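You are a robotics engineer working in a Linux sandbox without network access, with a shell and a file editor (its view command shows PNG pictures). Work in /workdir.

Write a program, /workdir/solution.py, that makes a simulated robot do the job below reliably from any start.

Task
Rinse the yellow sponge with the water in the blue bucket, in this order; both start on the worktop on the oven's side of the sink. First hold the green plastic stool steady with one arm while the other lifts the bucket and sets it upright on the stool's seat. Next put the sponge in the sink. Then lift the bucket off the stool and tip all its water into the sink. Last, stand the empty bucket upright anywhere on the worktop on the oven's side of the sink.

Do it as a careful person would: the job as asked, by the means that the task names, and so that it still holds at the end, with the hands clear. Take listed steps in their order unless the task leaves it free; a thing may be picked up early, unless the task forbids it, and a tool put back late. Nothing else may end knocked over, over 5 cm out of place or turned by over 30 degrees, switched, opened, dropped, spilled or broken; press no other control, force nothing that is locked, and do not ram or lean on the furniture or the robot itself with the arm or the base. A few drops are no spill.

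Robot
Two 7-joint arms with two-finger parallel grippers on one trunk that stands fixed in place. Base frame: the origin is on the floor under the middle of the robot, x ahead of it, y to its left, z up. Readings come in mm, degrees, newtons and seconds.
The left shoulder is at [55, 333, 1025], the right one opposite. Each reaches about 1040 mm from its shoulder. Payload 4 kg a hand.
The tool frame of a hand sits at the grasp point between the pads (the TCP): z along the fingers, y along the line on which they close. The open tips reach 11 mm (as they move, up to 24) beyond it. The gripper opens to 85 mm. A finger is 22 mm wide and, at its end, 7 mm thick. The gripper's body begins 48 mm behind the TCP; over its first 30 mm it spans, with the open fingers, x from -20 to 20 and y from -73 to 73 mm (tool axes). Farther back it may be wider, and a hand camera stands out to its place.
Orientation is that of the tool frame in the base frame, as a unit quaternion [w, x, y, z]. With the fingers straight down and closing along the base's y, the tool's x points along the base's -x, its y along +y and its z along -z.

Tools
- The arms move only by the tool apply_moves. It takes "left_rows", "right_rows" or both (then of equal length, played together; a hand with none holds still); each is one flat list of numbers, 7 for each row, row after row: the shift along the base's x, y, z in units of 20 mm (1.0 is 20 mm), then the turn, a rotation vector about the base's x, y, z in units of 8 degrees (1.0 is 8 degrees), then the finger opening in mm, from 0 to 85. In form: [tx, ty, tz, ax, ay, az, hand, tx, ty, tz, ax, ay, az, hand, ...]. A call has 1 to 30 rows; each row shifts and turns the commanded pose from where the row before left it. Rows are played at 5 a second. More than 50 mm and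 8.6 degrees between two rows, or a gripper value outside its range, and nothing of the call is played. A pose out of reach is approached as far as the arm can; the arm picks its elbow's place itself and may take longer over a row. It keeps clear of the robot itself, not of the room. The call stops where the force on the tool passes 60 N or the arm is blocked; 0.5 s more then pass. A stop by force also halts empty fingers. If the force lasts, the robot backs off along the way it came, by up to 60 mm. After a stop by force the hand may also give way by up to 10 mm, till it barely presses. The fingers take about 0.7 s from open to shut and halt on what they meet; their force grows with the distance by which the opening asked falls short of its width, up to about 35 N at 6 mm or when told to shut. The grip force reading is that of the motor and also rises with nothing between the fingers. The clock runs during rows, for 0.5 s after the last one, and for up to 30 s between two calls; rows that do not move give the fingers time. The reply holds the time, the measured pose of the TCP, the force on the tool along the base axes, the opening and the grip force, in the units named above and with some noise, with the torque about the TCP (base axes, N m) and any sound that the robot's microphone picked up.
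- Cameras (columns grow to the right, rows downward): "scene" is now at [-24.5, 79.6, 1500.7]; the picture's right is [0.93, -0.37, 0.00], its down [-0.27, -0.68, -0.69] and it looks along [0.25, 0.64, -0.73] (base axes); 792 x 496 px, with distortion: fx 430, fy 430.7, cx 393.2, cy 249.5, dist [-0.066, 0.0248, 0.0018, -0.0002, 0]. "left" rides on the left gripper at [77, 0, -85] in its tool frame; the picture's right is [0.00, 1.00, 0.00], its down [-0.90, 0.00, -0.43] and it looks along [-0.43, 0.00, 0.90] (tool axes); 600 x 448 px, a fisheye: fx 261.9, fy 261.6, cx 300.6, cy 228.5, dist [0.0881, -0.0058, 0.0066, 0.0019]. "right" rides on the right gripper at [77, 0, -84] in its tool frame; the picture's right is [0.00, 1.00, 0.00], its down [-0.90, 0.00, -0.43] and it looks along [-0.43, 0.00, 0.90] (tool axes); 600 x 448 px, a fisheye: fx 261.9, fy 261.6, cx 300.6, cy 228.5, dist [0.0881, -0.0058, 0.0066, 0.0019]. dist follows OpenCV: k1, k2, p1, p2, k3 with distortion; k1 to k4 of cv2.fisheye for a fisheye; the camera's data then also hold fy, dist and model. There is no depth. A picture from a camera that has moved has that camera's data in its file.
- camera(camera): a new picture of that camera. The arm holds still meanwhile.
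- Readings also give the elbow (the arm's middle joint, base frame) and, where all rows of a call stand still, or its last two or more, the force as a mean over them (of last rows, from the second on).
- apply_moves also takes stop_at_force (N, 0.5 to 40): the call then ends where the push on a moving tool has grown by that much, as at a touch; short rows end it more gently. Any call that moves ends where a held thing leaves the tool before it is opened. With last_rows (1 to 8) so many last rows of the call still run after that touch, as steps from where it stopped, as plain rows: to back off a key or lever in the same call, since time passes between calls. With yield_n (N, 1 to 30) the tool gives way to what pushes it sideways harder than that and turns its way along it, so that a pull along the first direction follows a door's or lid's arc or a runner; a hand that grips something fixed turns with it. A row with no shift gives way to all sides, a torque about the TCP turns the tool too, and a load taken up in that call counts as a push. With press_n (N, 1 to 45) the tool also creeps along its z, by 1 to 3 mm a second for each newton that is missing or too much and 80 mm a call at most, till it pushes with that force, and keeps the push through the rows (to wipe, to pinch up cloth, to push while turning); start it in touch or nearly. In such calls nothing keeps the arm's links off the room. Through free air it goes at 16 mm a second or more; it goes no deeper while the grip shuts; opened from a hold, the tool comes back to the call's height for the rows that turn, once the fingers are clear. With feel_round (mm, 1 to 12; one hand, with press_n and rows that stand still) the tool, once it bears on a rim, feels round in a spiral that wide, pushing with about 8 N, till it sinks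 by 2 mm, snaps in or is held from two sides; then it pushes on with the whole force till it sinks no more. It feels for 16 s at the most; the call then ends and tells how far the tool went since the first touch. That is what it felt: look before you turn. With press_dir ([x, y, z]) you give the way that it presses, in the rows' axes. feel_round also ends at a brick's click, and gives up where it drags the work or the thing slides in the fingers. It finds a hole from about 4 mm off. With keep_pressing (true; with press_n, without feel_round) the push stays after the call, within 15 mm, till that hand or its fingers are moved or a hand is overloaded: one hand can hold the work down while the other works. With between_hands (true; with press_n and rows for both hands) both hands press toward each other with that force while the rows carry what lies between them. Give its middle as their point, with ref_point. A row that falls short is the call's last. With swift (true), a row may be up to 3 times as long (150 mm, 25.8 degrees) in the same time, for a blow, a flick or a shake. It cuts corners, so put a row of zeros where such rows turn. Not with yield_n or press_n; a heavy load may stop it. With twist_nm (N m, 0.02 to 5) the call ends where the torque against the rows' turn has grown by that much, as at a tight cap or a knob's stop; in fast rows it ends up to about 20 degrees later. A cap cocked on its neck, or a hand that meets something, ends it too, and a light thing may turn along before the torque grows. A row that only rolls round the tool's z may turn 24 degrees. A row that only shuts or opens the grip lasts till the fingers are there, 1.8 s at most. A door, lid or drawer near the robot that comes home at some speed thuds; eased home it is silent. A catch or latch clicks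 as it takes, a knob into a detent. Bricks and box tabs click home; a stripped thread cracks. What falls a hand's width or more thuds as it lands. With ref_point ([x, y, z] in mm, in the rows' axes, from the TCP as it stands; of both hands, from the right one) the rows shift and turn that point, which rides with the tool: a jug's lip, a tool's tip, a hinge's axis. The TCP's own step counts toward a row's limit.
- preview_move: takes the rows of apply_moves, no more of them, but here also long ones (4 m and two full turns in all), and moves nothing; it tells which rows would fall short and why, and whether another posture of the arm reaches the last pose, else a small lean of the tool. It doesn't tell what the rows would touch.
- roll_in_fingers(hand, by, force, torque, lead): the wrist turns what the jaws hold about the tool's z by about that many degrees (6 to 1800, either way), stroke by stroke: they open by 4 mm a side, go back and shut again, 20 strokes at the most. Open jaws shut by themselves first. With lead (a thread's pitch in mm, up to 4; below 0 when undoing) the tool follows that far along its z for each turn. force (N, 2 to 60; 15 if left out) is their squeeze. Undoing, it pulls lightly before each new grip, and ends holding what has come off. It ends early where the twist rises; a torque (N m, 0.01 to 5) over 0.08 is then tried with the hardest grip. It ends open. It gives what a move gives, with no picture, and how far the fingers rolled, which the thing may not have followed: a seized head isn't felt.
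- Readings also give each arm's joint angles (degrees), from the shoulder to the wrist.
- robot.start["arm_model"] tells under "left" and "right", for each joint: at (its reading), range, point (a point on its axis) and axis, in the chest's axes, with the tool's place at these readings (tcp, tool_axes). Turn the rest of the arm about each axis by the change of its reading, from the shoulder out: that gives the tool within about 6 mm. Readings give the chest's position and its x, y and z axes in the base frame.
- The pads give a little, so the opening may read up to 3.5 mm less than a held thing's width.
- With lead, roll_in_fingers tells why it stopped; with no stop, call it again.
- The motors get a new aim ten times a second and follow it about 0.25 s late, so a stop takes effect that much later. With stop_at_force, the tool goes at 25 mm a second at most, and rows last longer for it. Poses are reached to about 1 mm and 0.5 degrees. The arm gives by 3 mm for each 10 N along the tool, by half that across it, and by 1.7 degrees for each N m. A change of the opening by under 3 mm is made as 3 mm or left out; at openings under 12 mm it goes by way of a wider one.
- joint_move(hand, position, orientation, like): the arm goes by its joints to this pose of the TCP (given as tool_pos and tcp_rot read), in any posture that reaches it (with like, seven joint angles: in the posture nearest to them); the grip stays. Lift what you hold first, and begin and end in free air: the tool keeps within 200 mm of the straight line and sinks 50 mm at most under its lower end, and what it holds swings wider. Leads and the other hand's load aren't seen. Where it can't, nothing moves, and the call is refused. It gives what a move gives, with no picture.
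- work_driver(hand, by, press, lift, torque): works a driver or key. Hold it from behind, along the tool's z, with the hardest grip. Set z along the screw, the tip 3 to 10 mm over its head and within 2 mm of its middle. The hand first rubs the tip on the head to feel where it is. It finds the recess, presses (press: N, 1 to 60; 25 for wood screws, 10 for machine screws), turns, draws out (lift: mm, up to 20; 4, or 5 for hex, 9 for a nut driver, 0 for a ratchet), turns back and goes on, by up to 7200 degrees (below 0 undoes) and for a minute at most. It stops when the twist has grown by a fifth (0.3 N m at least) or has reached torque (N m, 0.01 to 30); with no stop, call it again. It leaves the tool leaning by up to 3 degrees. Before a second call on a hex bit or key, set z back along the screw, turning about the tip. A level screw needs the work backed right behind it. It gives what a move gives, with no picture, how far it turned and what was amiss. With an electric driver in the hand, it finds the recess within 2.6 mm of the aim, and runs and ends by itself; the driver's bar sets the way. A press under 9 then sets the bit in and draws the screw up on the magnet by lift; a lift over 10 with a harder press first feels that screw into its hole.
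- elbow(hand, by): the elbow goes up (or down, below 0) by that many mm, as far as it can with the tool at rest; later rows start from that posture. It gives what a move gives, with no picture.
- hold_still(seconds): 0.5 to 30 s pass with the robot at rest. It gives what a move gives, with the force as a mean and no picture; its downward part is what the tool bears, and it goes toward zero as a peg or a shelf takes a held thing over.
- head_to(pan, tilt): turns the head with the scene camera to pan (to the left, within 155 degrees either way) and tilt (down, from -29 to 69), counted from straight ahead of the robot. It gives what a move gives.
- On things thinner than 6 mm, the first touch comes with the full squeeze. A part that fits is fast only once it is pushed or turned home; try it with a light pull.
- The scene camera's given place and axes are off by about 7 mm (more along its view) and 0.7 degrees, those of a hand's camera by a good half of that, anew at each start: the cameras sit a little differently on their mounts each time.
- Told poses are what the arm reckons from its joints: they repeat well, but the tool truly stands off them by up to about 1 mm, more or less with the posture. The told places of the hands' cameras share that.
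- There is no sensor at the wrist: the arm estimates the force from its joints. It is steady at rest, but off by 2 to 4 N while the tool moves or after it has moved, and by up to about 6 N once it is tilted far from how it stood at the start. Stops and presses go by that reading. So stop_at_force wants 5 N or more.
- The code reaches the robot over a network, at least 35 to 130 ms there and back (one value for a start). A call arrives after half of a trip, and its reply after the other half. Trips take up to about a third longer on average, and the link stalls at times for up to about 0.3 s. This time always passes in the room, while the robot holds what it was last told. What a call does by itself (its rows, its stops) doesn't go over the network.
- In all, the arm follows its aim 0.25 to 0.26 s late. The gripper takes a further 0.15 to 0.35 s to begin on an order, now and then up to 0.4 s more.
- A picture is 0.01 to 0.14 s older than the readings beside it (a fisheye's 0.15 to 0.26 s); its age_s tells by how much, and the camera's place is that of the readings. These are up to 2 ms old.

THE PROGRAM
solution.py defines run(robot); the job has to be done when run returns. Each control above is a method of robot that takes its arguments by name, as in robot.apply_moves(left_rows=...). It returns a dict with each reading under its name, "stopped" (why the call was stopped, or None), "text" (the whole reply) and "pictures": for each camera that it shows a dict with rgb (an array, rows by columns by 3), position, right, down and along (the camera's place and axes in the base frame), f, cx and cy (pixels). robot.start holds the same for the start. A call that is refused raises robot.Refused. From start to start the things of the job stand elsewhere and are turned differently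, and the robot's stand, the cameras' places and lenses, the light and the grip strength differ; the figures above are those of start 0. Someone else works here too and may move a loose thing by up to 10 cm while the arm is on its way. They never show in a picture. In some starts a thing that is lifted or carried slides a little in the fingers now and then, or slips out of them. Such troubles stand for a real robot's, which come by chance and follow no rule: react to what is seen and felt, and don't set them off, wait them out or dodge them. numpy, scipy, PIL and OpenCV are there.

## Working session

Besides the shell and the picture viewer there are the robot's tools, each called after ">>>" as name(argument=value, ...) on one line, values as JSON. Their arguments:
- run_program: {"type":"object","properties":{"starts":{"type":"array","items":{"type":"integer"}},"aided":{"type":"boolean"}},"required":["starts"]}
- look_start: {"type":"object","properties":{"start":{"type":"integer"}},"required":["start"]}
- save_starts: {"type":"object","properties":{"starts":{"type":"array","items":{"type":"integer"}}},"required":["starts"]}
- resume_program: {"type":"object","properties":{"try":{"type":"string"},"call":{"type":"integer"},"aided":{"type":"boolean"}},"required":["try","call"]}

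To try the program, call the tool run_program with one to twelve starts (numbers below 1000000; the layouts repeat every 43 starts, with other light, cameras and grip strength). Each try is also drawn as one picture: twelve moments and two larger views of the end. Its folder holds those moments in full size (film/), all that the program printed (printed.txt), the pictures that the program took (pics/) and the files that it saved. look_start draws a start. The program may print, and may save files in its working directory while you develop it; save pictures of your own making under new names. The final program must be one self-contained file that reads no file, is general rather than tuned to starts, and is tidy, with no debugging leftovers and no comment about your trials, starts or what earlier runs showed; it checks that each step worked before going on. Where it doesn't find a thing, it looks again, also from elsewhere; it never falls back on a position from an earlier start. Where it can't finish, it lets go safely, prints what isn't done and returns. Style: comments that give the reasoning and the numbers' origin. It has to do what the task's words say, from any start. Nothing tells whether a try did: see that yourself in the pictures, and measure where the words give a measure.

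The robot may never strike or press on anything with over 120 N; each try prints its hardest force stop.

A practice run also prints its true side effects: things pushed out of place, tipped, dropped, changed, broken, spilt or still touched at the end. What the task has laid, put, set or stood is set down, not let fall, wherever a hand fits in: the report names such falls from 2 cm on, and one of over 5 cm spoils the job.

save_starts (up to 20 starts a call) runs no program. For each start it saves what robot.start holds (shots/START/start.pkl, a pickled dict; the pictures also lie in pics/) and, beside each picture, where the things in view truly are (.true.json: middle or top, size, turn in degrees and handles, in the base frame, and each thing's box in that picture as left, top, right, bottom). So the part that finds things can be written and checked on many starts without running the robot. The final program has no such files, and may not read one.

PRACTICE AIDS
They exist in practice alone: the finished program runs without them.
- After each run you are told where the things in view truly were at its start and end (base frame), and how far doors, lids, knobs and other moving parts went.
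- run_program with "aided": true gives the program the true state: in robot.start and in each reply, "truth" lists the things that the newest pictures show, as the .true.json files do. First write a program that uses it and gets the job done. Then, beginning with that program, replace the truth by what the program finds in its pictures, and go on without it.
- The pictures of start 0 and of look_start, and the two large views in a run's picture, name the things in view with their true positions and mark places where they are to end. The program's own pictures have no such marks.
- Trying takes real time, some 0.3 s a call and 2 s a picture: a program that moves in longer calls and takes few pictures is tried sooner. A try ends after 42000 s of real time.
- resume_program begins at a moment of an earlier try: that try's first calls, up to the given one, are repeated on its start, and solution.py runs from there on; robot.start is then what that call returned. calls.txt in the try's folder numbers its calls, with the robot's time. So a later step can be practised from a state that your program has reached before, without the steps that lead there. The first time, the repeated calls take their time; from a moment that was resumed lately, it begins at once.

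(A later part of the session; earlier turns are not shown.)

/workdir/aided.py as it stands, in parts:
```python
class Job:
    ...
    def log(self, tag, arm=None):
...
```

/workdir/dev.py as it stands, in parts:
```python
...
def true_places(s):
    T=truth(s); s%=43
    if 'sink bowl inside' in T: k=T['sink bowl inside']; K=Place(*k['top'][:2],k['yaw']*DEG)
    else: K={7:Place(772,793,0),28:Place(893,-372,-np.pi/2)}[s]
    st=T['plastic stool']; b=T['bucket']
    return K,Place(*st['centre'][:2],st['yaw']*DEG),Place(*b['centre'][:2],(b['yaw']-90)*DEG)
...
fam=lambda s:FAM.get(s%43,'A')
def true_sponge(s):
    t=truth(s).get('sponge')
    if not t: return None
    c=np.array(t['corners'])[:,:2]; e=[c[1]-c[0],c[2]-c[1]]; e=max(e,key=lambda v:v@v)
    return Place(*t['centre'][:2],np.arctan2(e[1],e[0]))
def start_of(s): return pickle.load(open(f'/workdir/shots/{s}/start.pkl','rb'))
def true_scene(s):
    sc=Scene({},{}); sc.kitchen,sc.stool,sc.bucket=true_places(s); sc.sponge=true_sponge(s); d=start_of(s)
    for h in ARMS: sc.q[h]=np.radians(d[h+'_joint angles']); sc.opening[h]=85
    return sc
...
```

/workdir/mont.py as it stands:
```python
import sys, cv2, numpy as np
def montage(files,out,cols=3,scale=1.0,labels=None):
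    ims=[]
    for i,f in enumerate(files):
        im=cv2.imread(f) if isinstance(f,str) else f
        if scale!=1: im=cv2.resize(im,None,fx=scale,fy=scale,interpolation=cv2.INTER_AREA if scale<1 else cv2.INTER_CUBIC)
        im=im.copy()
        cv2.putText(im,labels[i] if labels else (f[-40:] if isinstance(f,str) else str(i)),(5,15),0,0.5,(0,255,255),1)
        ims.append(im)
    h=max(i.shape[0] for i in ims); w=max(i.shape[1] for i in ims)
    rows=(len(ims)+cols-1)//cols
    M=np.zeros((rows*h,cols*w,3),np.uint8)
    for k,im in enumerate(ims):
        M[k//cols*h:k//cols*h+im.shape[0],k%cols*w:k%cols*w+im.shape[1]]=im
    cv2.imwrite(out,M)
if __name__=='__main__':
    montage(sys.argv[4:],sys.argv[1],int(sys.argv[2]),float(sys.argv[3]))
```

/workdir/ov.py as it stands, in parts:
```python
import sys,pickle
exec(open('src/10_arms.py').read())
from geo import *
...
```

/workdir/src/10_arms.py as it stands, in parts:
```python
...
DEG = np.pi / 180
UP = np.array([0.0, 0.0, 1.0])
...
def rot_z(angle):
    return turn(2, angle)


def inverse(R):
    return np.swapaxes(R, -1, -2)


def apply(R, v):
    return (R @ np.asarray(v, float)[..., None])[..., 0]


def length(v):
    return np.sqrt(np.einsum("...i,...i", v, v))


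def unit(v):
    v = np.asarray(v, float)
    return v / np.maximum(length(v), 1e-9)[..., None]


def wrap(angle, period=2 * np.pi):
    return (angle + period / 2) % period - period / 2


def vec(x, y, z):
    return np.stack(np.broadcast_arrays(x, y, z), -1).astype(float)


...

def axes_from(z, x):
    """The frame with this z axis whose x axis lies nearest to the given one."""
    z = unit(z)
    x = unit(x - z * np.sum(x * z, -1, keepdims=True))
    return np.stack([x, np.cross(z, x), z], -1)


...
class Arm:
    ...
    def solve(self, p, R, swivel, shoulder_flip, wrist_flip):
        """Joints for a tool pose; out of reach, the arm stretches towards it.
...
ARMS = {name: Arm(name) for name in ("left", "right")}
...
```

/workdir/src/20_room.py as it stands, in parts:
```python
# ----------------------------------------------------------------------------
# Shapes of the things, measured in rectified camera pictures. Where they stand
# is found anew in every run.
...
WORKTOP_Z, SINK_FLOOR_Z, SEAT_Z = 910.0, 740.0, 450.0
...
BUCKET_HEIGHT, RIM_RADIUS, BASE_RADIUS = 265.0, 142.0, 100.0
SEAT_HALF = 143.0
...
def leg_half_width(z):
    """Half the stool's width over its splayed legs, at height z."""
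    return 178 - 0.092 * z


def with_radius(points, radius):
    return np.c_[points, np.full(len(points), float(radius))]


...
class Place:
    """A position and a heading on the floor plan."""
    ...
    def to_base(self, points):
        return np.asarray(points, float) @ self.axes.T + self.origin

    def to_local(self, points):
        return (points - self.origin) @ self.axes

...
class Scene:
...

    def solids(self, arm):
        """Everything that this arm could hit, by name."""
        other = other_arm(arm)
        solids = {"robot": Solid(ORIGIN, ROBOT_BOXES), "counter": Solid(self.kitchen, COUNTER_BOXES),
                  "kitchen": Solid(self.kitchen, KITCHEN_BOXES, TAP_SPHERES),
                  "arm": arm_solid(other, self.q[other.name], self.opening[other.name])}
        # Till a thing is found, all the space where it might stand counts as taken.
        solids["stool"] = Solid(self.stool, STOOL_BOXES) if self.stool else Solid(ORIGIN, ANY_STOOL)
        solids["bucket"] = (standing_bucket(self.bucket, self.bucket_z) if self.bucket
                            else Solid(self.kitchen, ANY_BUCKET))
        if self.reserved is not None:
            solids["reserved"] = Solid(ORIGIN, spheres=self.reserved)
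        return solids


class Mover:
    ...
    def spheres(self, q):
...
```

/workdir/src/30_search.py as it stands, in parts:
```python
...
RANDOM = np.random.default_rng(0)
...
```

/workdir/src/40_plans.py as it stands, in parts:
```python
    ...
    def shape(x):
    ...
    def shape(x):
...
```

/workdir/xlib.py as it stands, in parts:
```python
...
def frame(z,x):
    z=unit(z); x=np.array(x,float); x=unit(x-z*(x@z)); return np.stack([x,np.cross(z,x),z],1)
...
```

>>> run_program(starts=[6,26], aided=true)

```text
start 6: the program ran to its end; ended at 199 s after 93 calls; force stops 0; side effects: none; picture: runs/013_start6/film.png
truly, at the start (base frame, mm): plastic stool middle [434.0, 242.0, 225.0], turned -26.0 degrees; bucket middle [226.0, 676.0, 1042.0], turned 144.0 degrees; green stool seat top [434.0, 242.0, 450.0], turned -26.0 degrees; sponge middle [69.0, 1009.0, 926.0]; sink bowl inside top [672.0, 843.0, 740.0], turned 0.0 degrees; sink bowl middle [672.0, 844.0, 752.0], turned 0.0 degrees; left baking unit worktop top [44.0, 838.0, 910.0], turned 0.0 degrees; bucket handle middle [304.0, 784.0, 1148.0], turned to 93.0 degrees (shut 93.0, open -93.0)
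truly, at the end (base frame, mm): plastic stool middle [434.0, 242.0, 225.0], turned -26.0 degrees; bucket middle [213.0, 673.0, 1042.0], turned 152.0 degrees; green stool seat top [434.0, 242.0, 450.0], turned -26.0 degrees; sponge middle [69.0, 1009.0, 926.0]; sink bowl inside top [672.0, 843.0, 740.0], turned 0.0 degrees; sink bowl middle [672.0, 844.0, 752.0], turned 0.0 degrees; left baking unit worktop top [44.0, 838.0, 910.0], turned 0.0 degrees; bucket handle middle [274.0, 791.0, 1148.0], turned to 93.0 degrees (shut 93.0, open -93.0)
truly, parts that move: bucket handle turns from 93 (shut) to -93 (open) degrees: 93 at the start, 93 to 93 on the way, 93 at the end; kitchen scale tare button slides from 0 (shut) to 2 (open) mm: -0 at the start, -0 to -0 on the way, -0 at the end; top baking unit drawer slides from 0 (shut) to 475 (open) mm: 0 at the start, 0 to 0 on the way, 0 at the end; tap spout turns from 0 (shut) to 60 (open) degrees: 0 at the start, 0 to 0 on the way, 0 at the end
180 0 no
165 33 true rel 157 pinched sag 1 twist -0 slide 0 yaw -1 (res 0) w 14.1 Fz 3.1
    lifted sag 1 twist 1 slide -1 yaw -0 (res 0) w 13.7 Fz -12.6
    later  sag 1 twist 1 slide 1 yaw -1 (res 1) w 13.7 Fz -12.5
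    down   sag 1 twist 0 slide 0 yaw -1 (res 0) w 13.7 Fz -4.8
  43.0 free | b [224.0, 679.0, 1042.0] yaw 146.0 tilt 0 st [434.0, 242.0] -26.0 sp [69.0, 1009.0, 926.0] 
140 45 true rel -143 pinched sag -2 twist -1 slide 2 yaw -2 (res 3) w 9.9 Fz 8.7
    lifted sag -8 twist 1 slide 3 yaw -1 (res 4) w 8.0 Fz -12.7
    later  sag -9 twist 1 slide 2 yaw -2 (res 2) w 8.0 Fz -14.6
    down   sag -2 twist -1 slide 3 yaw -2 (res 2) w 9.9 Fz 6.1
  80.9 free | b [219.0, 676.0, 1042.0] yaw 149.0 tilt 0 st [434.0, 242.0] -26.0 sp [69.0, 1009.0, 926.0] 
120 18 true rel 120 pinched sag 0 twist -0 slide 0 yaw -0 (res 0) w 13.7 Fz 0.5
    lifted sag -1 twist 1 slide 0 yaw 0 (res 1) w 13.7 Fz -12.7
    later  sag -1 twist 1 slide 0 yaw 0 (res 0) w 13.7 Fz -13.2
    down   sag -0 twist -1 slide 1 yaw -1 (res 0) w 13.7 Fz -4.7
 121.0 free | b [219.0, 678.0, 1042.0] yaw 149.0 tilt 0 st [434.0, 242.0] -26.0 sp [69.0, 1009.0, 926.0] 
107 0 no
180 45 true rel 171 pinched sag -2 twist 1 slide 2 yaw 1 (res 2) w 13.3 Fz 10.2
    lifted sag -8 twist 0 slide 3 yaw -1 (res 2) w 9.9 Fz -10.9
    later  sag -8 twist 0 slide 4 yaw -1 (res 2) w 9.9 Fz -11.4
    down   sag -3 twist 2 slide 1 yaw 0 (res 2) w 12.5 Fz 9.0
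 158.7 free | b [216.0, 678.0, 1042.0] yaw 150.0 tilt 0 st [434.0, 242.0] -26.0 sp [69.0, 1009.0, 926.0] 
140 0 no
120 45 true rel -123 pinched sag -2 twist -0 slide 1 yaw -3 (res 3) w 10.3 Fz 6.5
    lifted sag -9 twist 1 slide 3 yaw -1 (res 2) w 8.0 Fz -13.3
    later  sag -9 twist 1 slide 3 yaw -1 (res 2) w 8.0 Fz -14.1
    down   sag -1 twist -1 slide 3 yaw -2 (res 2) w 10.3 Fz 4.2
 198.8 free | b [213.0, 673.0, 1042.0] yaw 152.0 tilt 0 st [434.0, 242.0] -26.0 sp [69.0, 1009.0, 926.0]

start 26: the program ran to its end; ended at 213 s after 98 calls; force stops 0; side effects: none; picture: runs/013_start26/film.png
truly, at the start (base frame, mm): plastic stool middle [484.0, 124.0, 225.0], turned -30.0 degrees; bucket middle [193.0, 615.0, 1042.0], turned 60.0 degrees; green stool seat top [484.0, 124.0, 450.0], turned -30.0 degrees; sponge middle [126.0, 1002.0, 926.0]; sink bowl inside top [622.0, 793.0, 740.0], turned 0.0 degrees; sink bowl middle [622.0, 794.0, 752.0], turned 0.0 degrees; left baking unit worktop top [-6.0, 788.0, 910.0], turned 0.0 degrees; bucket handle middle [308.0, 548.0, 1148.0], turned to 93.0 degrees (shut 93.0, open -93.0)
truly, at the end (base frame, mm): plastic stool middle [484.0, 124.0, 225.0], turned -30.0 degrees; bucket middle [186.0, 671.0, 1042.0], turned 64.0 degrees; green stool seat top [484.0, 124.0, 450.0], turned -30.0 degrees; sponge middle [126.0, 1002.0, 926.0]; sink bowl inside top [622.0, 793.0, 740.0], turned 0.0 degrees; sink bowl middle [622.0, 794.0, 752.0], turned 0.0 degrees; left baking unit worktop top [-6.0, 788.0, 910.0], turned 0.0 degrees; bucket handle middle [305.0, 612.0, 1148.0], turned to 93.0 degrees (shut 93.0, open -93.0); kitchen scale tare button middle [-65.0, 574.0, 929.0], slid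 to -0.0 (shut 0.0, open 2.0); kitchen scale middle [-120.0, 660.0, 919.0], turned 0.0 degrees; steel mixing bowl middle [-100.0, 930.0, 965.0], turned 180.0 degrees
truly, parts that move: bucket handle turns from 93 (shut) to -93 (open) degrees: 93 at the start, 93 to 93 on the way, 93 at the end; kitchen scale tare button slides from 0 (shut) to 2 (open) mm: -0 at the start, -0 to -0 on the way, -0 at the end; top baking unit drawer slides from 0 (shut) to 475 (open) mm: 0 at the start, 0 to 0 on the way, 0 at the end
180 0 true rel -180 pinched sag -2 twist -0 slide -2 yaw -0 (res 2) w 6.4 Fz 2.4
    lifted sag -5 twist 0 slide -2 yaw 0 (res 3) w 6.4 Fz -8.2
    later  sag -5 twist 0 slide -2 yaw 1 (res 3) w 6.4 Fz -7.6
    down   sag -2 twist -0 slide -2 yaw 0 (res 2) w 6.4 Fz 2.7
  44.7 free | b [190.0, 616.0, 1042.0] yaw 60.0 tilt 0 st [484.0, 124.0] -30.0 sp [126.0, 1002.0, 926.0] 
165 33 true rel 163 pinched sag -1 twist 1 slide 0 yaw -1 (res 3) w 8.8 Fz 3.0
    lifted sag -7 twist 0 slide -0 yaw 0 (res 2) w 7.6 Fz -11.0
    later  sag -7 twist -1 slide 1 yaw -0 (res 3) w 7.6 Fz -11.5
    down   sag -2 twist 1 slide -0 yaw -1 (res 2) w 8.4 Fz -2.7
  77.4 free | b [185.0, 617.0, 1042.0] yaw 61.0 tilt 0 st [484.0, 124.0] -30.0 sp [126.0, 1002.0, 926.0] 
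140 45 true rel 143 pinched sag -2 twist 1 slide 3 yaw 3 (res 2) w 10.0 Fz 13.3
    lifted sag -8 twist -1 slide 3 yaw 1 (res 3) w 8.0 Fz -11.0
    later  sag -8 twist -1 slide 3 yaw 2 (res 2) w 8.0 Fz -12.1
    down   sag -2 twist 1 slide 3 yaw 2 (res 2) w 10.0 Fz 11.9
 108.6 free | b [181.0, 617.0, 1042.0] yaw 59.0 tilt 0 st [484.0, 124.0] -30.0 sp [126.0, 1002.0, 926.0] 
120 18 true rel 121 pinched sag 0 twist -0 slide 1 yaw -2 (res 1) w 13.2 Fz 0.4
    lifted sag -2 twist -1 slide 0 yaw -2 (res 3) w 6.8 Fz -2.6
    later  sag -6 twist 1 slide 2 yaw -3 (res 2) w 7.6 Fz -10.2
    down   sag -6 twist 0 slide 2 yaw -3 (res 3) w 7.2 Fz -11.2
 136.7 free | b [183.0, 660.0, 1042.0] yaw 62.0 tilt 0 st [484.0, 124.0] -30.0 sp [126.0, 1002.0, 926.0] 
107 0 no
180 45 true rel 177 pinched sag -2 twist 1 slide 1 yaw 2 (res 2) w 11.2 Fz 10.5
    lifted sag -7 twist 0 slide 3 yaw -1 (res 2) w 8.4 Fz -10.4
    later  sag -7 twist 0 slide 3 yaw -0 (res 2) w 8.4 Fz -11.4
    down   sag -3 twist -1 slide 1 yaw -4 (res 1) w 10.4 Fz 6.8
 170.6 free | b [183.0, 672.0, 1042.0] yaw 64.0 tilt 0 st [484.0, 124.0] -30.0 sp [126.0, 1002.0, 926.0] 
140 0 no
120 45 true rel -117 pinched sag -2 twist 0 slide 2 yaw 3 (res 2) w 10.4 Fz 8.5
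    lifted sag -10 twist 2 slide 17 yaw -0 (res 0) w 8.0 Fz -9.7
    later  sag -11 twist 1 slide 21 yaw 0 (res 0) w 8.0 Fz -8.7
    down   sag -1 twist -0 slide 18 yaw -0 (res 1) w 8.4 Fz 23.1
 212.4 free | b [186.0, 671.0, 1042.0] yaw 64.0 tilt 0 st [484.0, 124.0] -30.0 sp [126.0, 1002.0, 926.0]
```

```bash
cd /workdir; sed -n 48,66p runs/013_start26/calls.txt | cut -c1-200; ls runs/013_start26 runs/013_start26/pics | head -60 | tr '\n' ' '
```

```text
48 106.8 s apply_moves
49 108.6 s apply_moves
50 108.7 s camera
51 112.0 s joint_move
52 113.2 s apply_moves
53 115.0 s apply_moves
54 117.2 s apply_moves
55 117.3 s camera
56 120.4 s apply_moves
57 121.6 s hold_still
58 123.0 s apply_moves
59 129.6 s hold_still
60 129.7 s camera
61 130.8 s apply_moves
62 132.0 s hold_still
63 133.8 s apply_moves
64 136.7 s apply_moves
65 136.8 s camera
66 139.2 s joint_move
runs/013_start26: calls.txt film film.png pics printed.txt solution.py  runs/013_start26/pics: 000_left.json 000_left.png 000_right.json 000_right.png 000_scene.json 000_scene.png 002_scene.json 002_scene.png 004_scene.json 004_scene.png 012_left.json 012_left.png 019_left.json 019_left.png 026_left.json 026_left.png 032_left.json 032_left.png 039_left.json 039_left.png 046_left.json 046_left.png 052_left.json 052_left.png 059_left.json 059_left.png 065_left.json 065_left.png 071_left.json 071_left.png 078_left.json 078_left.png 084_left.json 084_left.png 091_left.json 091_left.png 097_left.json 097_left.png 103_left.json 103_left.png 112_left.json 112_left.png 118_left.json 118_left.png 124_left.json 124_left.png 
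```

```bash
cd /workdir/runs/012_start3/pics; python3 ../../../mont.py ../../../v/a.png 4 0.66 012_right.png 016_right.png 019_right.png 021_right.png 071_left.png 075_left.png 080_left.png 088_left.png 093_left.png 121_left.png 125_left.png 130_left.png;  python3 ../../../mont.py ../../../v/b.png 3 0.66 002_scene.png 004_scene.png 024_scene.png 059_scene.png 066_scene.png 122_scene.png
```

```text
(no output)
```

View /workdir/v/a.png

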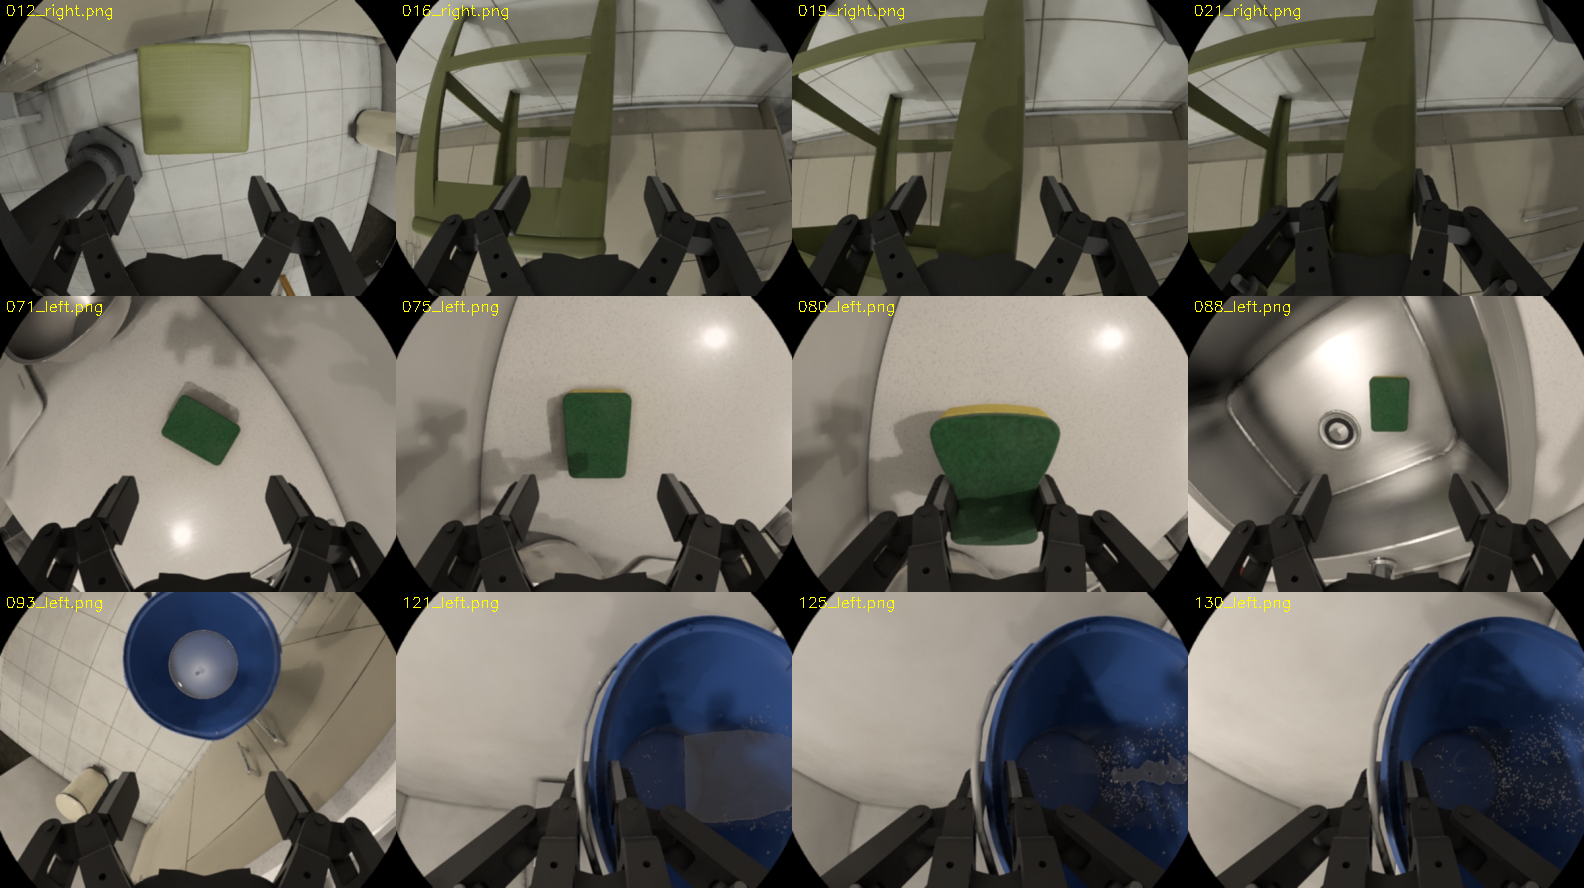

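View /workdir/v/b.png

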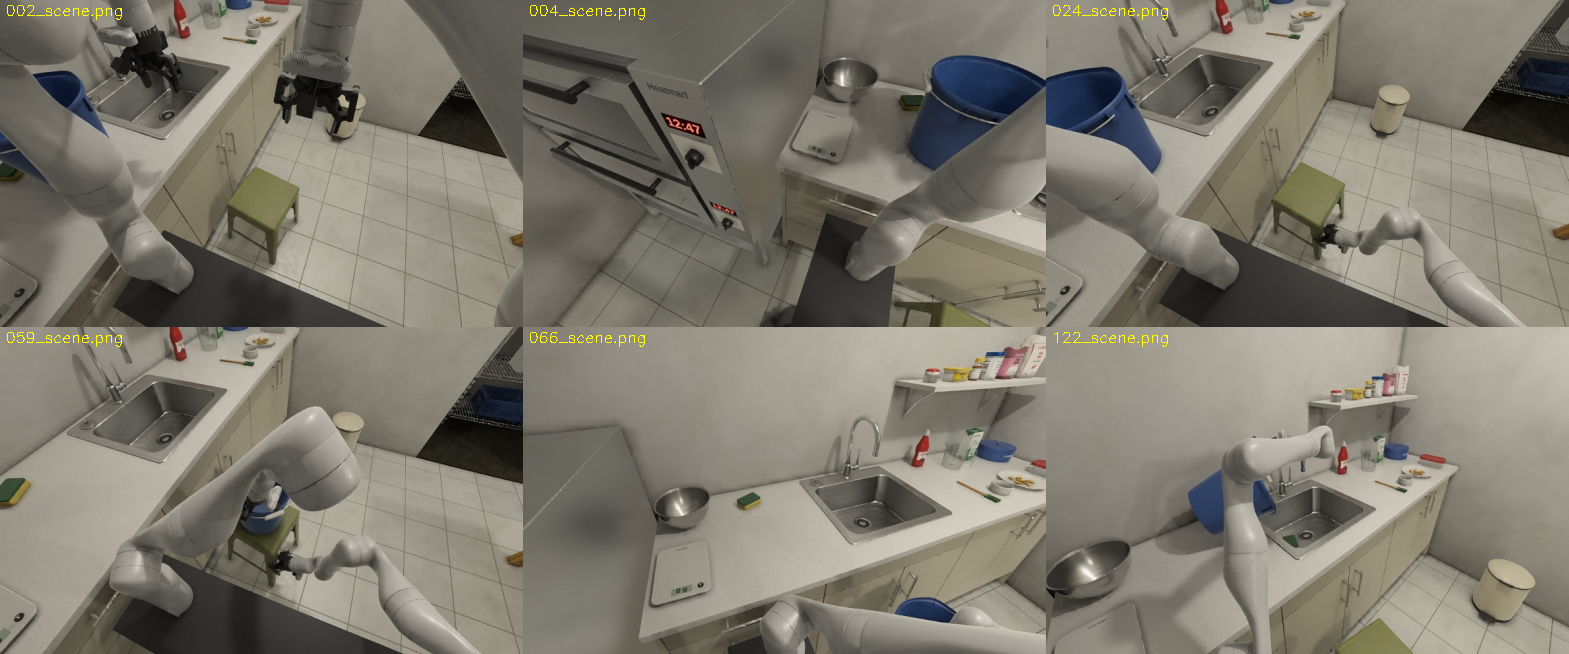

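```bash
cd /workdir; cat > src/60_sight.py <<'E'


# ----------------------------------------------------------------------------
# Seeing.
# ----------------------------------------------------------------------------
def colour_cast(rgb):
    """The colour of grey things in a picture. Walls, floor, worktop and arms are grey and fill most of it."""
    logs = np.log(rgb[::4, ::4].reshape(-1, 3) + 1.0)
    logs = logs[(logs.min(1) > np.log(50)) & (logs.max(1) < np.log(245))]
    tints = logs - logs.mean(1, keepdims=True)
    cast = np.median(tints, 0)
    for _ in range(3):
        gaps = length(tints - cast)
        cast = tints[gaps <= np.percentile(gaps, 40)].mean(0)
    return np.exp(cast)


class View:
    """A picture with its camera's geometry, its colours freed of the cast."""

    def __init__(self, picture, cast):
        self.position = np.array(picture["position"], float)
        self.axes = np.array([picture["right"], picture["down"], picture["along"]], float)
        self.focal = np.array([picture["f"], picture["fy"]], float)
        self.centre = np.array([picture["cx"], picture["cy"]], float)
        self.size = np.array(picture["rgb"].shape[1::-1])
        # Both lenses as a table from the angle off the axis to the radius in the picture; the
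        # head camera's tangential distortion, about a pixel, is left out.
        k = picture["dist"]
        if picture["model"] == "fisheye":
            self.angles = t = np.linspace(0, 75 * DEG, 300)
            self.radii = t * (1 + k[0] * t ** 2 + k[1] * t ** 4 + k[2] * t ** 6 + k[3] * t ** 8)
        else:
            self.angles = np.linspace(0, 52 * DEG, 300)
            t = np.tan(self.angles)
            self.radii = t * (1 + k[0] * t ** 2 + k[1] * t ** 4 + k[4] * t ** 6)
        # The 6 added keeps the grain of dark pixels from passing for colour.
        red, green, blue = np.moveaxis(np.log(cv2.GaussianBlur(np.float32(picture["rgb"] / cast), (0, 0), 0.8) + 6), -1, 0)
        self.light = (red + green + blue) / 3
        self.blueness, self.greenness = blue - (red + green) / 2, green - red
        self.usable = np.ones(self.light.shape, bool)

    def project(self, points):
        """Pixels of points; those outside the lens's field land far off the picture."""
        c = (points - self.position) @ self.axes.T
        off_axis = np.arctan2(length(c[..., :2]), c[..., 2])
        radius = np.interp(off_axis, self.angles, self.radii, right=20)
        return unit(c[..., :2]) * radius[..., None] * self.focal + self.centre

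    def rays(self, pixels):
        xy = (pixels - self.centre) / self.focal
        off_axis = np.interp(length(xy), self.radii, self.angles)[..., None]
        return np.concatenate([unit(xy) * np.sin(off_axis), np.cos(off_axis)], -1) @ self.axes

    def sample(self, image, points):
        """The image's values at points of the room; NaN where they are hidden or out of the picture."""
        pixels = self.project(points)
        image = np.where(self.usable, image, np.nan).astype(np.float32)
        return ndimage.map_coordinates(image, [pixels[..., 1], pixels[..., 0]], order=1, cval=np.nan)
E
cat > t7.py <<'E'
from dev import *
import matplotlib
E
python3 t7.py 2>&1 | tail -1
cat > t7.py <<'E'
from dev import *
np.set_printoptions(precision=2)
rows={}
for s in range(45):
    d=start_of(s); K,st,b=true_places(s); sp=true_sponge(s); out=''
    for n,p in d['pictures'].items():
        c=colour_cast(p['rgb']); v=View(p,c)
        if s%4==0 or s==21: out+=' %s %s'%(n,np.log(c))
        def get(name,P):
            x=np.stack([v.sample(im,P) for im in (v.light,v.blueness,v.greenness)],-1); x=x[np.isfinite(x[:,0])]
            if len(x)>5: rows.setdefault(name,[]).append(x)
        g=RANDOM.uniform(-1,1,(200,3))
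        get('stool',st.to_base(g*[110,110,0]+[0,0,450])); get('bucket',b.to_base(g*[70,70,100]+[0,0,1040]))
        get('cab',K.to_base(g*[500,0,200]+[0,-283,550]))
        if sp: get('sp',sp.to_base(g*[30,20,10]+[0,0,930]))
    if out: print(s,out)
im=np.zeros((800,900,3),np.uint8)
for k,col in (('cab',(120,160,200)),('stool',(0,255,0)),('bucket',(255,80,0)),('sp',(0,255,255))):
    for l,bl,gr in np.concatenate(rows[k]): cv2.circle(im,(int(450+bl*250),int(550-gr*450)),0,col,-1)
for x in np.arange(-1.5,2,.5): im[::4,int(450+x*250)]=90; cv2.putText(im,'%.1f'%x,(int(450+x*250),790),0,.4,(255,255,255))
for y in np.arange(-.4,1.2,.2): im[int(550-y*450),::4]=90; cv2.putText(im,'%.1f'%y,(0,int(550-y*450)),0,.4,(255,255,255))
cv2.imwrite('v/a.png',im)
E
python3 t7.py
```

```text
ModuleNotFoundError: No module named 'matplotlib'
0  scene [ 0.03  0.01 -0.04] right [ 0.02  0.02 -0.04] left [ 0.    0.02 -0.02]
4  scene [ 0.04  0.02 -0.05] right [ 0.04  0.01 -0.06] left [ 0.    0.01 -0.02]
8  scene [-0.02 -0.    0.02] right [ 0.01 -0.01 -0.  ] left [-0.04  0.01  0.03]
12  scene [-0.01  0.01 -0.  ] right [ 0.05  0.01 -0.06] left [-0.1   0.03  0.07]
16  scene [ 0.01  0.03 -0.04] right [ 0.07  0.01 -0.08] left [ 0.07  0.01 -0.09]
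20  scene [ 0.04 -0.   -0.04] right [ 0.02  0.01 -0.03] left [ 0.03  0.   -0.03]
21  scene [ 0.17  0.01 -0.18] right [ 0.08  0.02 -0.11] left [ 0.04  0.02 -0.06]
24  scene [ 0.06  0.01 -0.08] right [ 0.01  0.02 -0.04] left [ 0.09  0.   -0.09]
28  scene [ 0.01  0.01 -0.02] right [ 0.02  0.01 -0.03] left [ 0.03  0.02 -0.04]
32  scene [ 0.05  0.02 -0.07] right [ 0.04  0.02 -0.06] left [ 0.04  0.02 -0.05]
36  scene [ 0.04  0.01 -0.05] right [-0.03  0.02  0.  ] left [-0.01  0.02 -0.01]
40  scene [ 0.03 -0.   -0.03] right [ 0.02  0.   -0.02] left [-0.    0.01 -0.01]
44  scene [ 0.03  0.01 -0.03] right [ 0.05 -0.   -0.05] left [ 0.05  0.01 -0.06]
```

View /workdir/v/a.png

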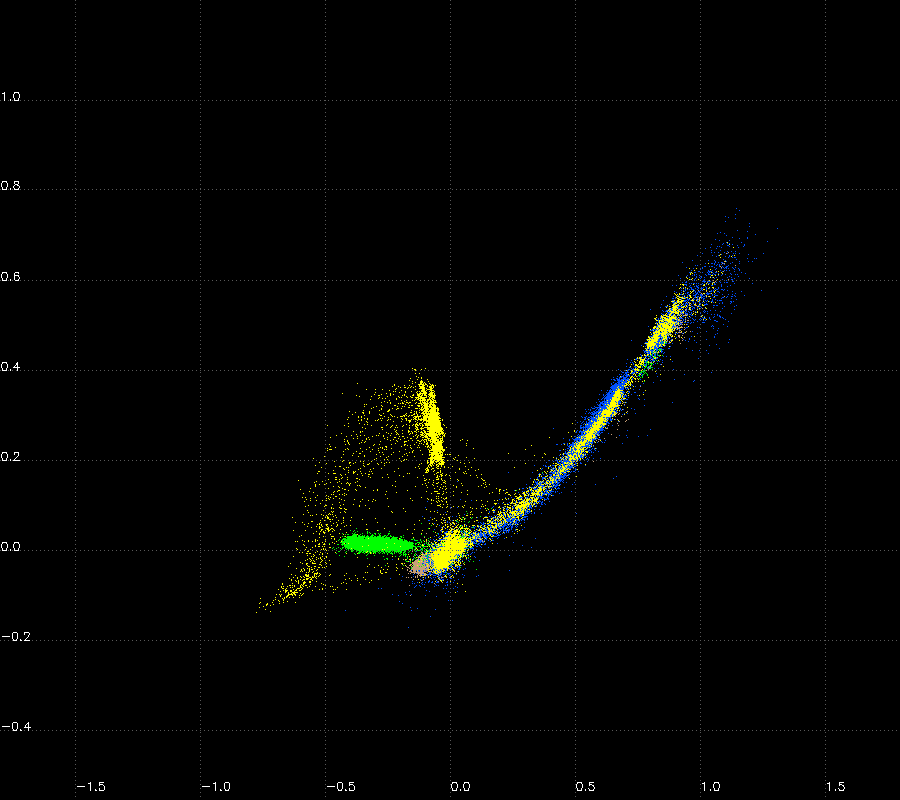

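```bash
cd /workdir; python3 - <<'E'
s=open('src/60_sight.py').read()
s=s.replace('''        red, green, blue = np.moveaxis(np.log(cv2.GaussianBlur(np.float32(picture["rgb"] / cast), (0, 0), 0.8) + 6), -1, 0)
''','''        smooth = cv2.GaussianBlur(np.float32(picture["rgb"] / cast), (0, 0), 0.8)
        red, green, blue = np.moveaxis(np.log(smooth + 6), -1, 0)
''')
s=s.replace('''        self.usable = np.ones(self.light.shape, bool)
''','''        self.usable = ~self._covered(robot_spheres)

    def _covered(self, spheres):
        """The pixels that show the robot itself, or the black corners of a fisheye."""
        rays = self.rays(np.moveaxis(np.mgrid[1:self.size[1]:4, 1:self.size[0]:4][::-1], 0, -1))
        to_centres = spheres[:, :3] - self.position
        ratio = (spheres[:, 3] + 6) / length(to_centres)
        apart = ratio < 0.9     # leaves out the spheres round the camera itself
        covered = (rays @ unit(to_centres[apart]).T > np.sqrt(1 - ratio[apart] ** 2)).any(-1)
        covered |= rays @ self.axes[2] < np.cos(64 * DEG)
        return cv2.resize(np.uint8(covered), tuple(self.size), interpolation=cv2.INTER_NEAREST) > 0
''')
s=s.replace("def __init__(self, picture, cast):","def __init__(self, picture, cast, robot_spheres):")
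s+='''
    def on_plane(self, pixels, z):
        rays = self.rays(pixels)
        return self.position + rays * ((z - self.position[2]) / np.minimum(rays[..., 2:], -1e-3))

    def blue(self):
        """The bucket reads 0.3 to 1.2 here, everything grey about 0."""
        return self.blueness - 0.28

    def leafy(self, least):
        """Green or yellow: the stool reads 0.2 to 0.5, the sponge 0.35 and more, the beige doors 0."""
        return 2.5 * self.greenness - self.blueness - 4 * np.maximum(self.blueness, 0) - least


# --- Fitting a shape to the outline of a patch of colour -------------------------
class Shape:
    """A convex thing as a stack of rounded rectangles: rows of (z, half length, half width, radius)."""

    def __init__(self, rows):
        self.z, self.half_x, self.half_y, self.radius = np.array(rows, np.float32).T

    def miss(self, origins, rays):
        """How far (mm, level) rays pass outside it; negative where they hit. All in its own frame."""
        origins, rays = np.float32(origins[..., None, :]), np.float32(rays[..., None, :])
        reach = (self.z - origins[..., 2]) / np.where(rays[..., 2] == 0, 1e-6, rays[..., 2])
        x = np.abs(origins[..., 0] + reach * rays[..., 0]) - self.half_x + self.radius
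        y = np.abs(origins[..., 1] + reach * rays[..., 1]) - self.half_y + self.radius
        gaps = np.hypot(np.maximum(x, 0), np.maximum(y, 0)) + np.minimum(np.maximum(x, y), 0) - self.radius
        return np.where(reach > 0, gaps, 1e3).min(-1)


def round_rows(heights, radii):
    return [(z, r, r, r) for z, r in zip(heights, radii)]


BUCKET_SHAPE = Shape(round_rows(np.linspace(3, 250, 13), np.linspace(100, 131, 13)) + round_rows((254, 264), (139, 138)))
STOOL_SHAPE = Shape([(z, leg_half_width(z), leg_half_width(z), 12) for z in np.linspace(0, 390, 11)]
                    + [(418, 143, 143, 18), (440, 142, 142, 18), (450, 134, 134, 18)])
SPONGE_SHAPE = Shape([(z, 45, 30, 8) for z in (3, 12, 21, 31)])


class Outline:
    """Rays through the edge of some patches in a picture, each with a second ray 2 pixels further out."""

    def __init__(self, view, patches, most=900):
        inside = np.uint8(patches)
        field = cv2.GaussianBlur(np.float32(inside), (0, 0), 2)
        rows, columns = np.nonzero(inside > cv2.erode(inside, cv2.getStructuringElement(cv2.MORPH_CROSS, (3, 3))))
        pixels = np.c_[columns, rows].astype(float)
        outward = -unit(np.stack([g[rows, columns] for g in np.gradient(field)[::-1]], -1))
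        # An edge against the picture's border or the black gripper is no edge of the thing.
        beyond = np.round(pixels + 4 * outward).astype(int)
        real = ((beyond >= 0) & (beyond < view.size)).all(1)
        real[real] = view.light[beyond[real, 1], beyond[real, 0]] > np.log(26)
        self.stride = int(real.sum()) // most + 1
        pixels, outward = pixels[real][::self.stride], outward[real][::self.stride]
        self.view, self.pixels = view, pixels + 0.5 * outward
        self.rays = view.rays(np.stack([self.pixels, self.pixels + 2 * outward]))

    def errors(self, shape, base, axes, every=1):
        """For stacks of poses: each edge point's miss in mm, and the mm by which that grows per pixel."""
        origins = apply(inverse(axes), self.view.position - base)[..., None, None, :]
        miss = shape.miss(origins, self.rays[:, ::every] @ axes[..., None, :, :])
        return miss[..., 0, :], (miss[..., 1, :] - miss[..., 0, :]) / 2


Fit = namedtuple("Fit", "x seen stray firmness")


def fit_outline(outline, shape, pose_of, guesses, steps, spread=25.0):
    """The numbers x for which the shape at pose_of(x) has the outline's edge as its own.

    Edges where something hides the thing lie inside it and drop out as outliers. steps: the
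    change of each number that moves the edge by about a millimetre. The fit tells how much edge
    it saw (mm), which share strayed outside, and how much edge fixes its worst-known direction.
    """
    if len(outline.pixels) < 20:
        return None
    every = len(outline.pixels) // 150 + 1
    scores = []
    for part in np.array_split(guesses, len(guesses) // 100 + 1):
        miss, slope = outline.errors(shape, *pose_of(part), every)
        scores.append((np.maximum(1 - (miss / spread) ** 2, 0) * (slope > 0) - 0.5 * (miss > spread)).sum(1))
    fits = []
    for x in guesses[np.argsort(-np.concatenate(scores))[:3]]:
        pixel = length(pose_of(x)[0] + shape.z[-1] * UP - outline.view.position) / outline.view.focal[0]
        for scale in np.geomspace(spread / pixel + 3, 2.5, 12):
            miss, slope = outline.errors(shape, *pose_of(x + np.r_[[0 * steps], np.diag(steps)]))
            size = np.maximum(slope[0], 0.3 * pixel)
            error, change = miss[0] / size, ((miss[1:] - miss[0]) / size).T
            weight = np.maximum(1 - (error / scale) ** 2, 0) ** 2 * (slope[0] > 0.15 * pixel)
            normal = change.T @ (weight[:, None] * change)
            x = x - steps * np.linalg.solve(normal + 0.02 * np.eye(len(x)), change.T @ (weight * error))
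        edge = pixel * outline.stride
        fits.append(Fit(x, weight.sum() * edge, float(np.mean((error > 4) & (miss[0] > 12))),
                        np.linalg.eigvalsh(normal)[0] * pixel ** 2 * edge))
    return max(fits, key=lambda fit: fit.seen * (1 - fit.stray))


def lattice(*axes):
    return np.stack(np.meshgrid(*axes), -1).reshape(-1, len(axes))


def patches_where(view, colour, z, allowed, least_area):
    """The patches of a colour whose middle, taken to be at height z, lies in an allowed place.

    Gives their mask and the place of the largest, or None. least_area is in square mm.
    """
    mask = cv2.morphologyEx(np.uint8(colour > 0), cv2.MORPH_OPEN, np.ones((3, 3), np.uint8))
    _, labels, stats, middles = cv2.connectedComponentsWithStats(mask)
    points = view.on_plane(middles, z)
    areas = stats[:, cv2.CC_STAT_AREA] * (length(points - view.position) / view.focal[0]) ** 2
    good = allowed(points) & (areas > least_area / 5) & (stats[:, cv2.CC_STAT_AREA] > 25)
    good[0] = False
    if not good.any() or areas[good].max() < least_area:
        return None
    return ndimage.binary_fill_holes(good[labels]), points[np.argmax(areas * good)]


def find_standing(view, shape, colour, z, allowed, size, turns):
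    """Fit an upright shape of about this half size, based at height z. turns: the headings to try."""
    found = patches_where(view, colour, z + 0.8 * shape.z[-1], allowed, 0.15 * size ** 2)
    if found is None:
        return None
    mask, middle = found
    around = np.linspace(-1.4 * size, 1.4 * size, 13)
    guesses = lattice(middle[0] + around, middle[1] + around, *([turns] if len(turns) else []))

    def pose_of(x):
        return vec(x[..., 0], x[..., 1], z), rot_z(x[..., 2] if len(turns) else 0 * x[..., 0])

    steps = np.array([1, 1, 1 / size])[:guesses.shape[1]]
    return fit_outline(Outline(view, mask), shape, pose_of, guesses, steps, spread=0.25 * size)


def within(place, low, high):
    """A test for points in a rectangle of a Place's frame."""
    return lambda points: np.all((place.to_local(points)[:, :2] > low) & (place.to_local(points)[:, :2] < high), 1)


def find_bucket(view, z, allowed):
    return find_standing(view, BUCKET_SHAPE, view.blue(), z, allowed, RIM_RADIUS, ())


def find_stool(view, allowed):
    return find_standing(view, STOOL_SHAPE, view.leafy(0.11), 0, allowed, SEAT_HALF, np.arange(0, 90, 15) * DEG)


def find_sponge(view, z, allowed):
    return find_standing(view, SPONGE_SHAPE, view.leafy(0.22), z, allowed, 40, np.arange(0, 180, 20) * DEG)


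# --- The kitchen -----------------------------------------------------------------
def edge_points(start, end, inward):
    """Pairs of points, every 20 mm along an edge in the kitchen's frame: on its lighter and its darker side."""
    points = np.linspace(start, end, int(length(np.subtract(end, start)) / 20) + 1)
    return np.stack([points, np.broadcast_to(inward, points.shape)], 1)


# The light worktop against the steel flange of the sink, the wall, and the doors under its front edge.
KITCHEN_EDGES = np.concatenate([
    edge_points((-240, -215, 911), (240, -215, 911), (0, -1, 0)),
    edge_points((-265, -190, 911), (-265, 250, 911), (-1, 0, 0)),
    edge_points((265, -190, 911), (265, 250, 911), (1, 0, 0)),
    edge_points((-660, 303, 910), (-280, 303, 910), (0, -1, 0)),
    edge_points((-940, -303, 880), (700, -303, 880), (0, 0, 1))[::2]])


def edge_contrast(views, edges, reach):
    """How much lighter the lighter side of each edge is, clipped so that no one edge rules."""
    sides = np.stack([edges[..., 0, :] + reach * edges[..., 1, :], edges[..., 0, :] - reach * edges[..., 1, :]])
    steps = np.array([-np.diff(view.sample(view.light, sides), axis=0)[0] for view in views])
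    return np.nansum(np.tanh(steps / 0.25), 0) / np.maximum(np.isfinite(steps).sum(0), 1)


def refine_kitchen(views, kitchen):
    """The kitchen's place where its edges are sharpest, and the contrast there."""
    def contrast(x, reach):
        place = Place(x[0], x[1], x[2] / 500)
        edges = np.stack([place.to_base(KITCHEN_EDGES[:, 0]), KITCHEN_EDGES[:, 1] @ place.axes.T], 1)
        return edge_contrast(views, edges, reach * np.array([0.5, 1])[:, None, None]).mean()

    x = np.r_[kitchen.origin[:2], kitchen.yaw * 500]
    for reach in (24, 8):
        best = minimize(lambda x: -contrast(x, reach), x, method="Nelder-Mead",
                        options={"initial_simplex": x + np.r_[np.zeros((1, 3)), np.eye(3) * reach], "xatol": 0.5, "fatol": 1})
        x = best.x
    return Place(x[0], x[1], x[2] / 500), -best.fun


def find_kitchen(views):
    """Slide the kitchen's edges over a floor plan of the pictures at worktop height, at every heading."""
    cell, half = 10, 190
    plan = vec(*np.meshgrid(*[np.arange(-half, half + 1) * cell] * 2), WORKTOP_Z)
    layers = np.array([view.sample(cv2.GaussianBlur(view.light, (0, 0), 1.2), plan) for view in views])
    slopes = np.array([np.gradient(layer)[::-1] for layer in layers])
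    slopes = np.nansum(np.tanh(slopes / 0.08), 0) / np.maximum(np.isfinite(slopes).sum(0), 1)
    slopes = np.float32([cv2.GaussianBlur(slope, (0, 0), 1.2) for slope in slopes])
    # The robot stands before the worktop, with the sink within its reach.
    robot = lattice(np.arange(-1100, 700, 15), np.arange(-1050, -440, 15))
    candidates = []
    for yaw in np.arange(0, 360, 3) * DEG:
        axes = rot_z(yaw)[:2, :2]
        origins = -robot @ axes.T
        lighter = KITCHEN_EDGES[::2, 1, :2] + [0, 1] * KITCHEN_EDGES[::2, 1, 2:]
        lowered = (WORKTOP_Z - KITCHEN_EDGES[::2, 0, 2:]) * [0, -0.6]       # seen past the edge, from above
        cells = np.round((origins[:, None] + (KITCHEN_EDGES[::2, 0, :2] + lowered) @ axes.T) / cell).astype(int)
        columns, rows = np.moveaxis(np.clip(cells + half, 0, 2 * half), -1, 0)
        score = (slopes[:, rows, columns] * (lighter @ axes.T).T[:, None]).sum((0, 2))
        candidates.append((score.max(), Place(*origins[score.argmax()], yaw)))
    best = sorted(candidates, key=lambda c: -c[0])[:4]
    return max((refine_kitchen(views, place) for _, place in best), key=lambda found: found[1])
'''
s=s.replace('''        image = np.where(self.usable, image, np.nan).astype(np.float32)
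        return ndimage.map_coordinates(image, [pixels[..., 1], pixels[..., 0]], order=1, cval=np.nan)
''','''        where = [pixels[..., 1], pixels[..., 0]]
        shown = ndimage.map_coordinates(self.usable, where, order=0)
        return np.where(shown, ndimage.map_coordinates(image, where, order=1), np.nan)
''')
open('src/60_sight.py','w').write(s)
s=open('src/20_room.py').read()
s=s.replace('''    def solids(self, arm):''','''    def robot_spheres(self):
        """Both arms with their stands and the plate, to blank them out of pictures."""
        rows = [with_radius(vec(*lattice((-30, 40, 110), np.arange(-410, 411, 41)).T, 715), 58)]
        for name, arm in ARMS.items():
            rows.append(np.column_stack(arm.spheres(self.q[name], self.opening[name])))
            rows.append(with_radius(arm.shoulder - np.arange(0, 280, 40)[:, None] * UP, 60))
        return np.concatenate(rows)

    def solids(self, arm):''')
open('src/20_room.py','w').write(s)
s=open('src/60_sight.py').read()
l='''def lattice(*axes):
    return np.stack(np.meshgrid(*axes), -1).reshape(-1, len(axes))


'''
s=s.replace(l,''); open('src/60_sight.py','w').write(s)
s=open('src/10_arms.py').read(); s=s.replace('def axes_from',l+'def axes_from'); open('src/10_arms.py','w').write(s)
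E
cat > t8.py <<'E'
from dev import *
import sys
for s in range(int(sys.argv[1]),45,2):
    d=start_of(s); sc=true_scene(s); K=sc.kitchen; t=time.time()
    V={n:View(p,colour_cast(p['rgb']),sc.robot_spheres()) for n,p in d['pictures'].items()}
    k,c=find_kitchen([V['scene']]); o='%d %s K err %s %.1f c %.2f %.1fs'%(s,fam(s),K.to_local(k.origin)[:2],wrap(k.yaw-K.yaw)/DEG,c,time.time()-t)
    k,c=refine_kitchen([V['left'],V['right']],K); o+=' hands %s %.1f c %.2f'%(K.to_local(k.origin)[:2],wrap(k.yaw-K.yaw)/DEG,c)
    print(o,flush=True)
E
export OMP_NUM_THREADS=1; (python3 t8.py 0 > /tmp/a.txt 2>&1 &  python3 t8.py 1 >/tmp/b.txt 2>&1; wait); cat /tmp/a.txt /tmp/b.txt | sort -n
```

```text
0 A K err [  0. -12.] 0.9 c 0.41 1.3s hands [ 13. -20.] -0.4 c 0.21
1 B K err [ -3. -10.] 0.6 c 0.55 1.2s hands [ 1. -9.] -1.1 c 0.29
2 C K err [ -7. -27.] -0.6 c 0.38 1.3s hands [-9. -2.] 0.5 c 0.35
3 A K err [43. -2.] 0.5 c 0.38 1.2s hands [-13.  -7.] 1.2 c 0.33
4 C K err [-16.   9.] 1.5 c 0.35 1.3s hands [-9. -8.] 0.5 c 0.44
5 B K err [  8. -17.] 0.6 c 0.50 1.2s hands [-30.  28.] 0.3 c 0.33
6 A K err [14. -1.] 0.9 c 0.26 1.2s hands [  6. -12.] -0.1 c 0.20
7 A K err [ 251. -567.] -90.2 c 0.15 1.2s hands [18. -7.] -0.3 c 0.13
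8 B K err [  8. -10.] 0.8 c 0.45 1.2s hands [-14.   5.] 1.3 c 0.26
9 D K err [ 0. 17.] -0.1 c 0.28 1.2s hands [ 11. -11.] 0.4 c 0.24
10 D K err [-248.   -0.] 2.0 c 0.23 1.3s hands [28. -7.] 0.0 c 0.25
11 A K err [-259.  -23.] -0.4 c 0.27 1.2s hands [ 6. -9.] 0.7 c 0.19
12 A K err [-339.  -20.] 0.5 c 0.32 1.2s hands [-10. -13.] 0.4 c 0.33
13 B K err [-36.   8.] 1.5 c 0.34 1.2s hands [-7. -5.] -0.4 c 0.31
14 A K err [  5. -27.] 0.1 c 0.47 1.2s hands [ -5. -15.] -0.1 c 0.16
15 B K err [-28. -13.] 0.1 c 0.42 1.2s hands [ 4. -6.] -0.8 c 0.43
16 D K err [ -9. -14.] -0.2 c 0.29 1.2s hands [ 34. -10.] 2.0 c 0.21
17 A K err [-15. -23.] -0.5 c 0.53 1.2s hands [15. 29.] 0.3 c 0.19
18 D K err [-10. -17.] -0.6 c 0.34 1.2s hands [-8. -9.] -0.1 c 0.30
19 A K err [-2. -2.] 0.1 c 0.39 1.2s hands [-39.  27.] -0.4 c 0.27
20 D K err [-498.   53.] -27.9 c 0.22 1.1s hands [ 16. -14.] 0.1 c 0.21
21 B K err [ 10. -12.] 1.5 c 0.57 1.2s hands [-6. -5.] -0.1 c 0.36
22 A K err [-189.    1.] -1.4 c 0.32 1.3s hands [-2. 21.] -1.0 c 0.16
23 D K err [-252.    3.] 0.2 c 0.22 1.2s hands [ -1. -10.] -1.2 c 0.24
24 D K err [-16. -10.] 0.2 c 0.25 1.3s hands [ 30. -13.] -0.5 c 0.37
25 A K err [-12. -25.] 0.0 c 0.46 1.2s hands [-32.  13.] 2.3 c 0.21
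26 A K err [-18.  -9.] 0.7 c 0.35 1.3s hands [ 2. -8.] -1.5 c 0.20
27 B K err [ 5. -7.] 0.2 c 0.61 1.3s hands [-9. -4.] -0.3 c 0.32
28 C K err [-6. 10.] -1.3 c 0.36 1.3s hands [ 0. -7.] -0.2 c 0.46
29 E K err [12. -6.] -0.0 c 0.35 1.2s hands [-1.  0.] 1.7 c 0.28
30 C K err [39. -2.] 0.5 c 0.37 1.2s hands [ -7. -11.] 0.1 c 0.42
31 B K err [ 0. -9.] -0.5 c 0.62 1.2s hands [ 5. -9.] 0.0 c 0.44
32 A K err [ -7. -18.] 0.4 c 0.36 1.3s hands [11. 17.] 4.2 c 0.16
33 A K err [12. -8.] 0.3 c 0.35 1.2s hands [-12.   0.] 0.5 c 0.20
34 A K err [  3. -16.] -0.8 c 0.41 1.2s hands [ 1. 21.] 0.3 c 0.20
35 D K err [-533.  104.] -24.9 c 0.24 1.2s hands [-11. -17.] -0.5 c 0.22
36 A K err [ -8. -30.] -0.3 c 0.42 1.2s hands [-13. -13.] 0.5 c 0.37
37 B K err [ 8. -6.] 0.3 c 0.43 1.2s hands [-1. 26.] -0.7 c 0.30
38 D K err [-540.  126.] -23.7 c 0.23 1.2s hands [26.  7.] -0.7 c 0.23
39 A K err [  3. -26.] -0.3 c 0.40 1.2s hands [1. 6.] -5.3 c 0.24
40 A K err [-48. -29.] -0.5 c 0.38 1.4s hands [ 12. -10.] 0.5 c 0.22
41 C K err [-211.  308.] 52.2 c 0.30 1.2s hands [ -9. -10.] 0.5 c 0.43
42 D K err [-352.  -17.] 11.2 c 0.22 1.4s hands [ 11. -10.] 0.0 c 0.18
43 A K err [15.  3.] 0.1 c 0.35 1.3s hands [-13.  27.] -0.2 c 0.27
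44 B K err [-5. -0.] 0.5 c 0.48 1.2s hands [ 6. 23.] 3.0 c 0.35
```

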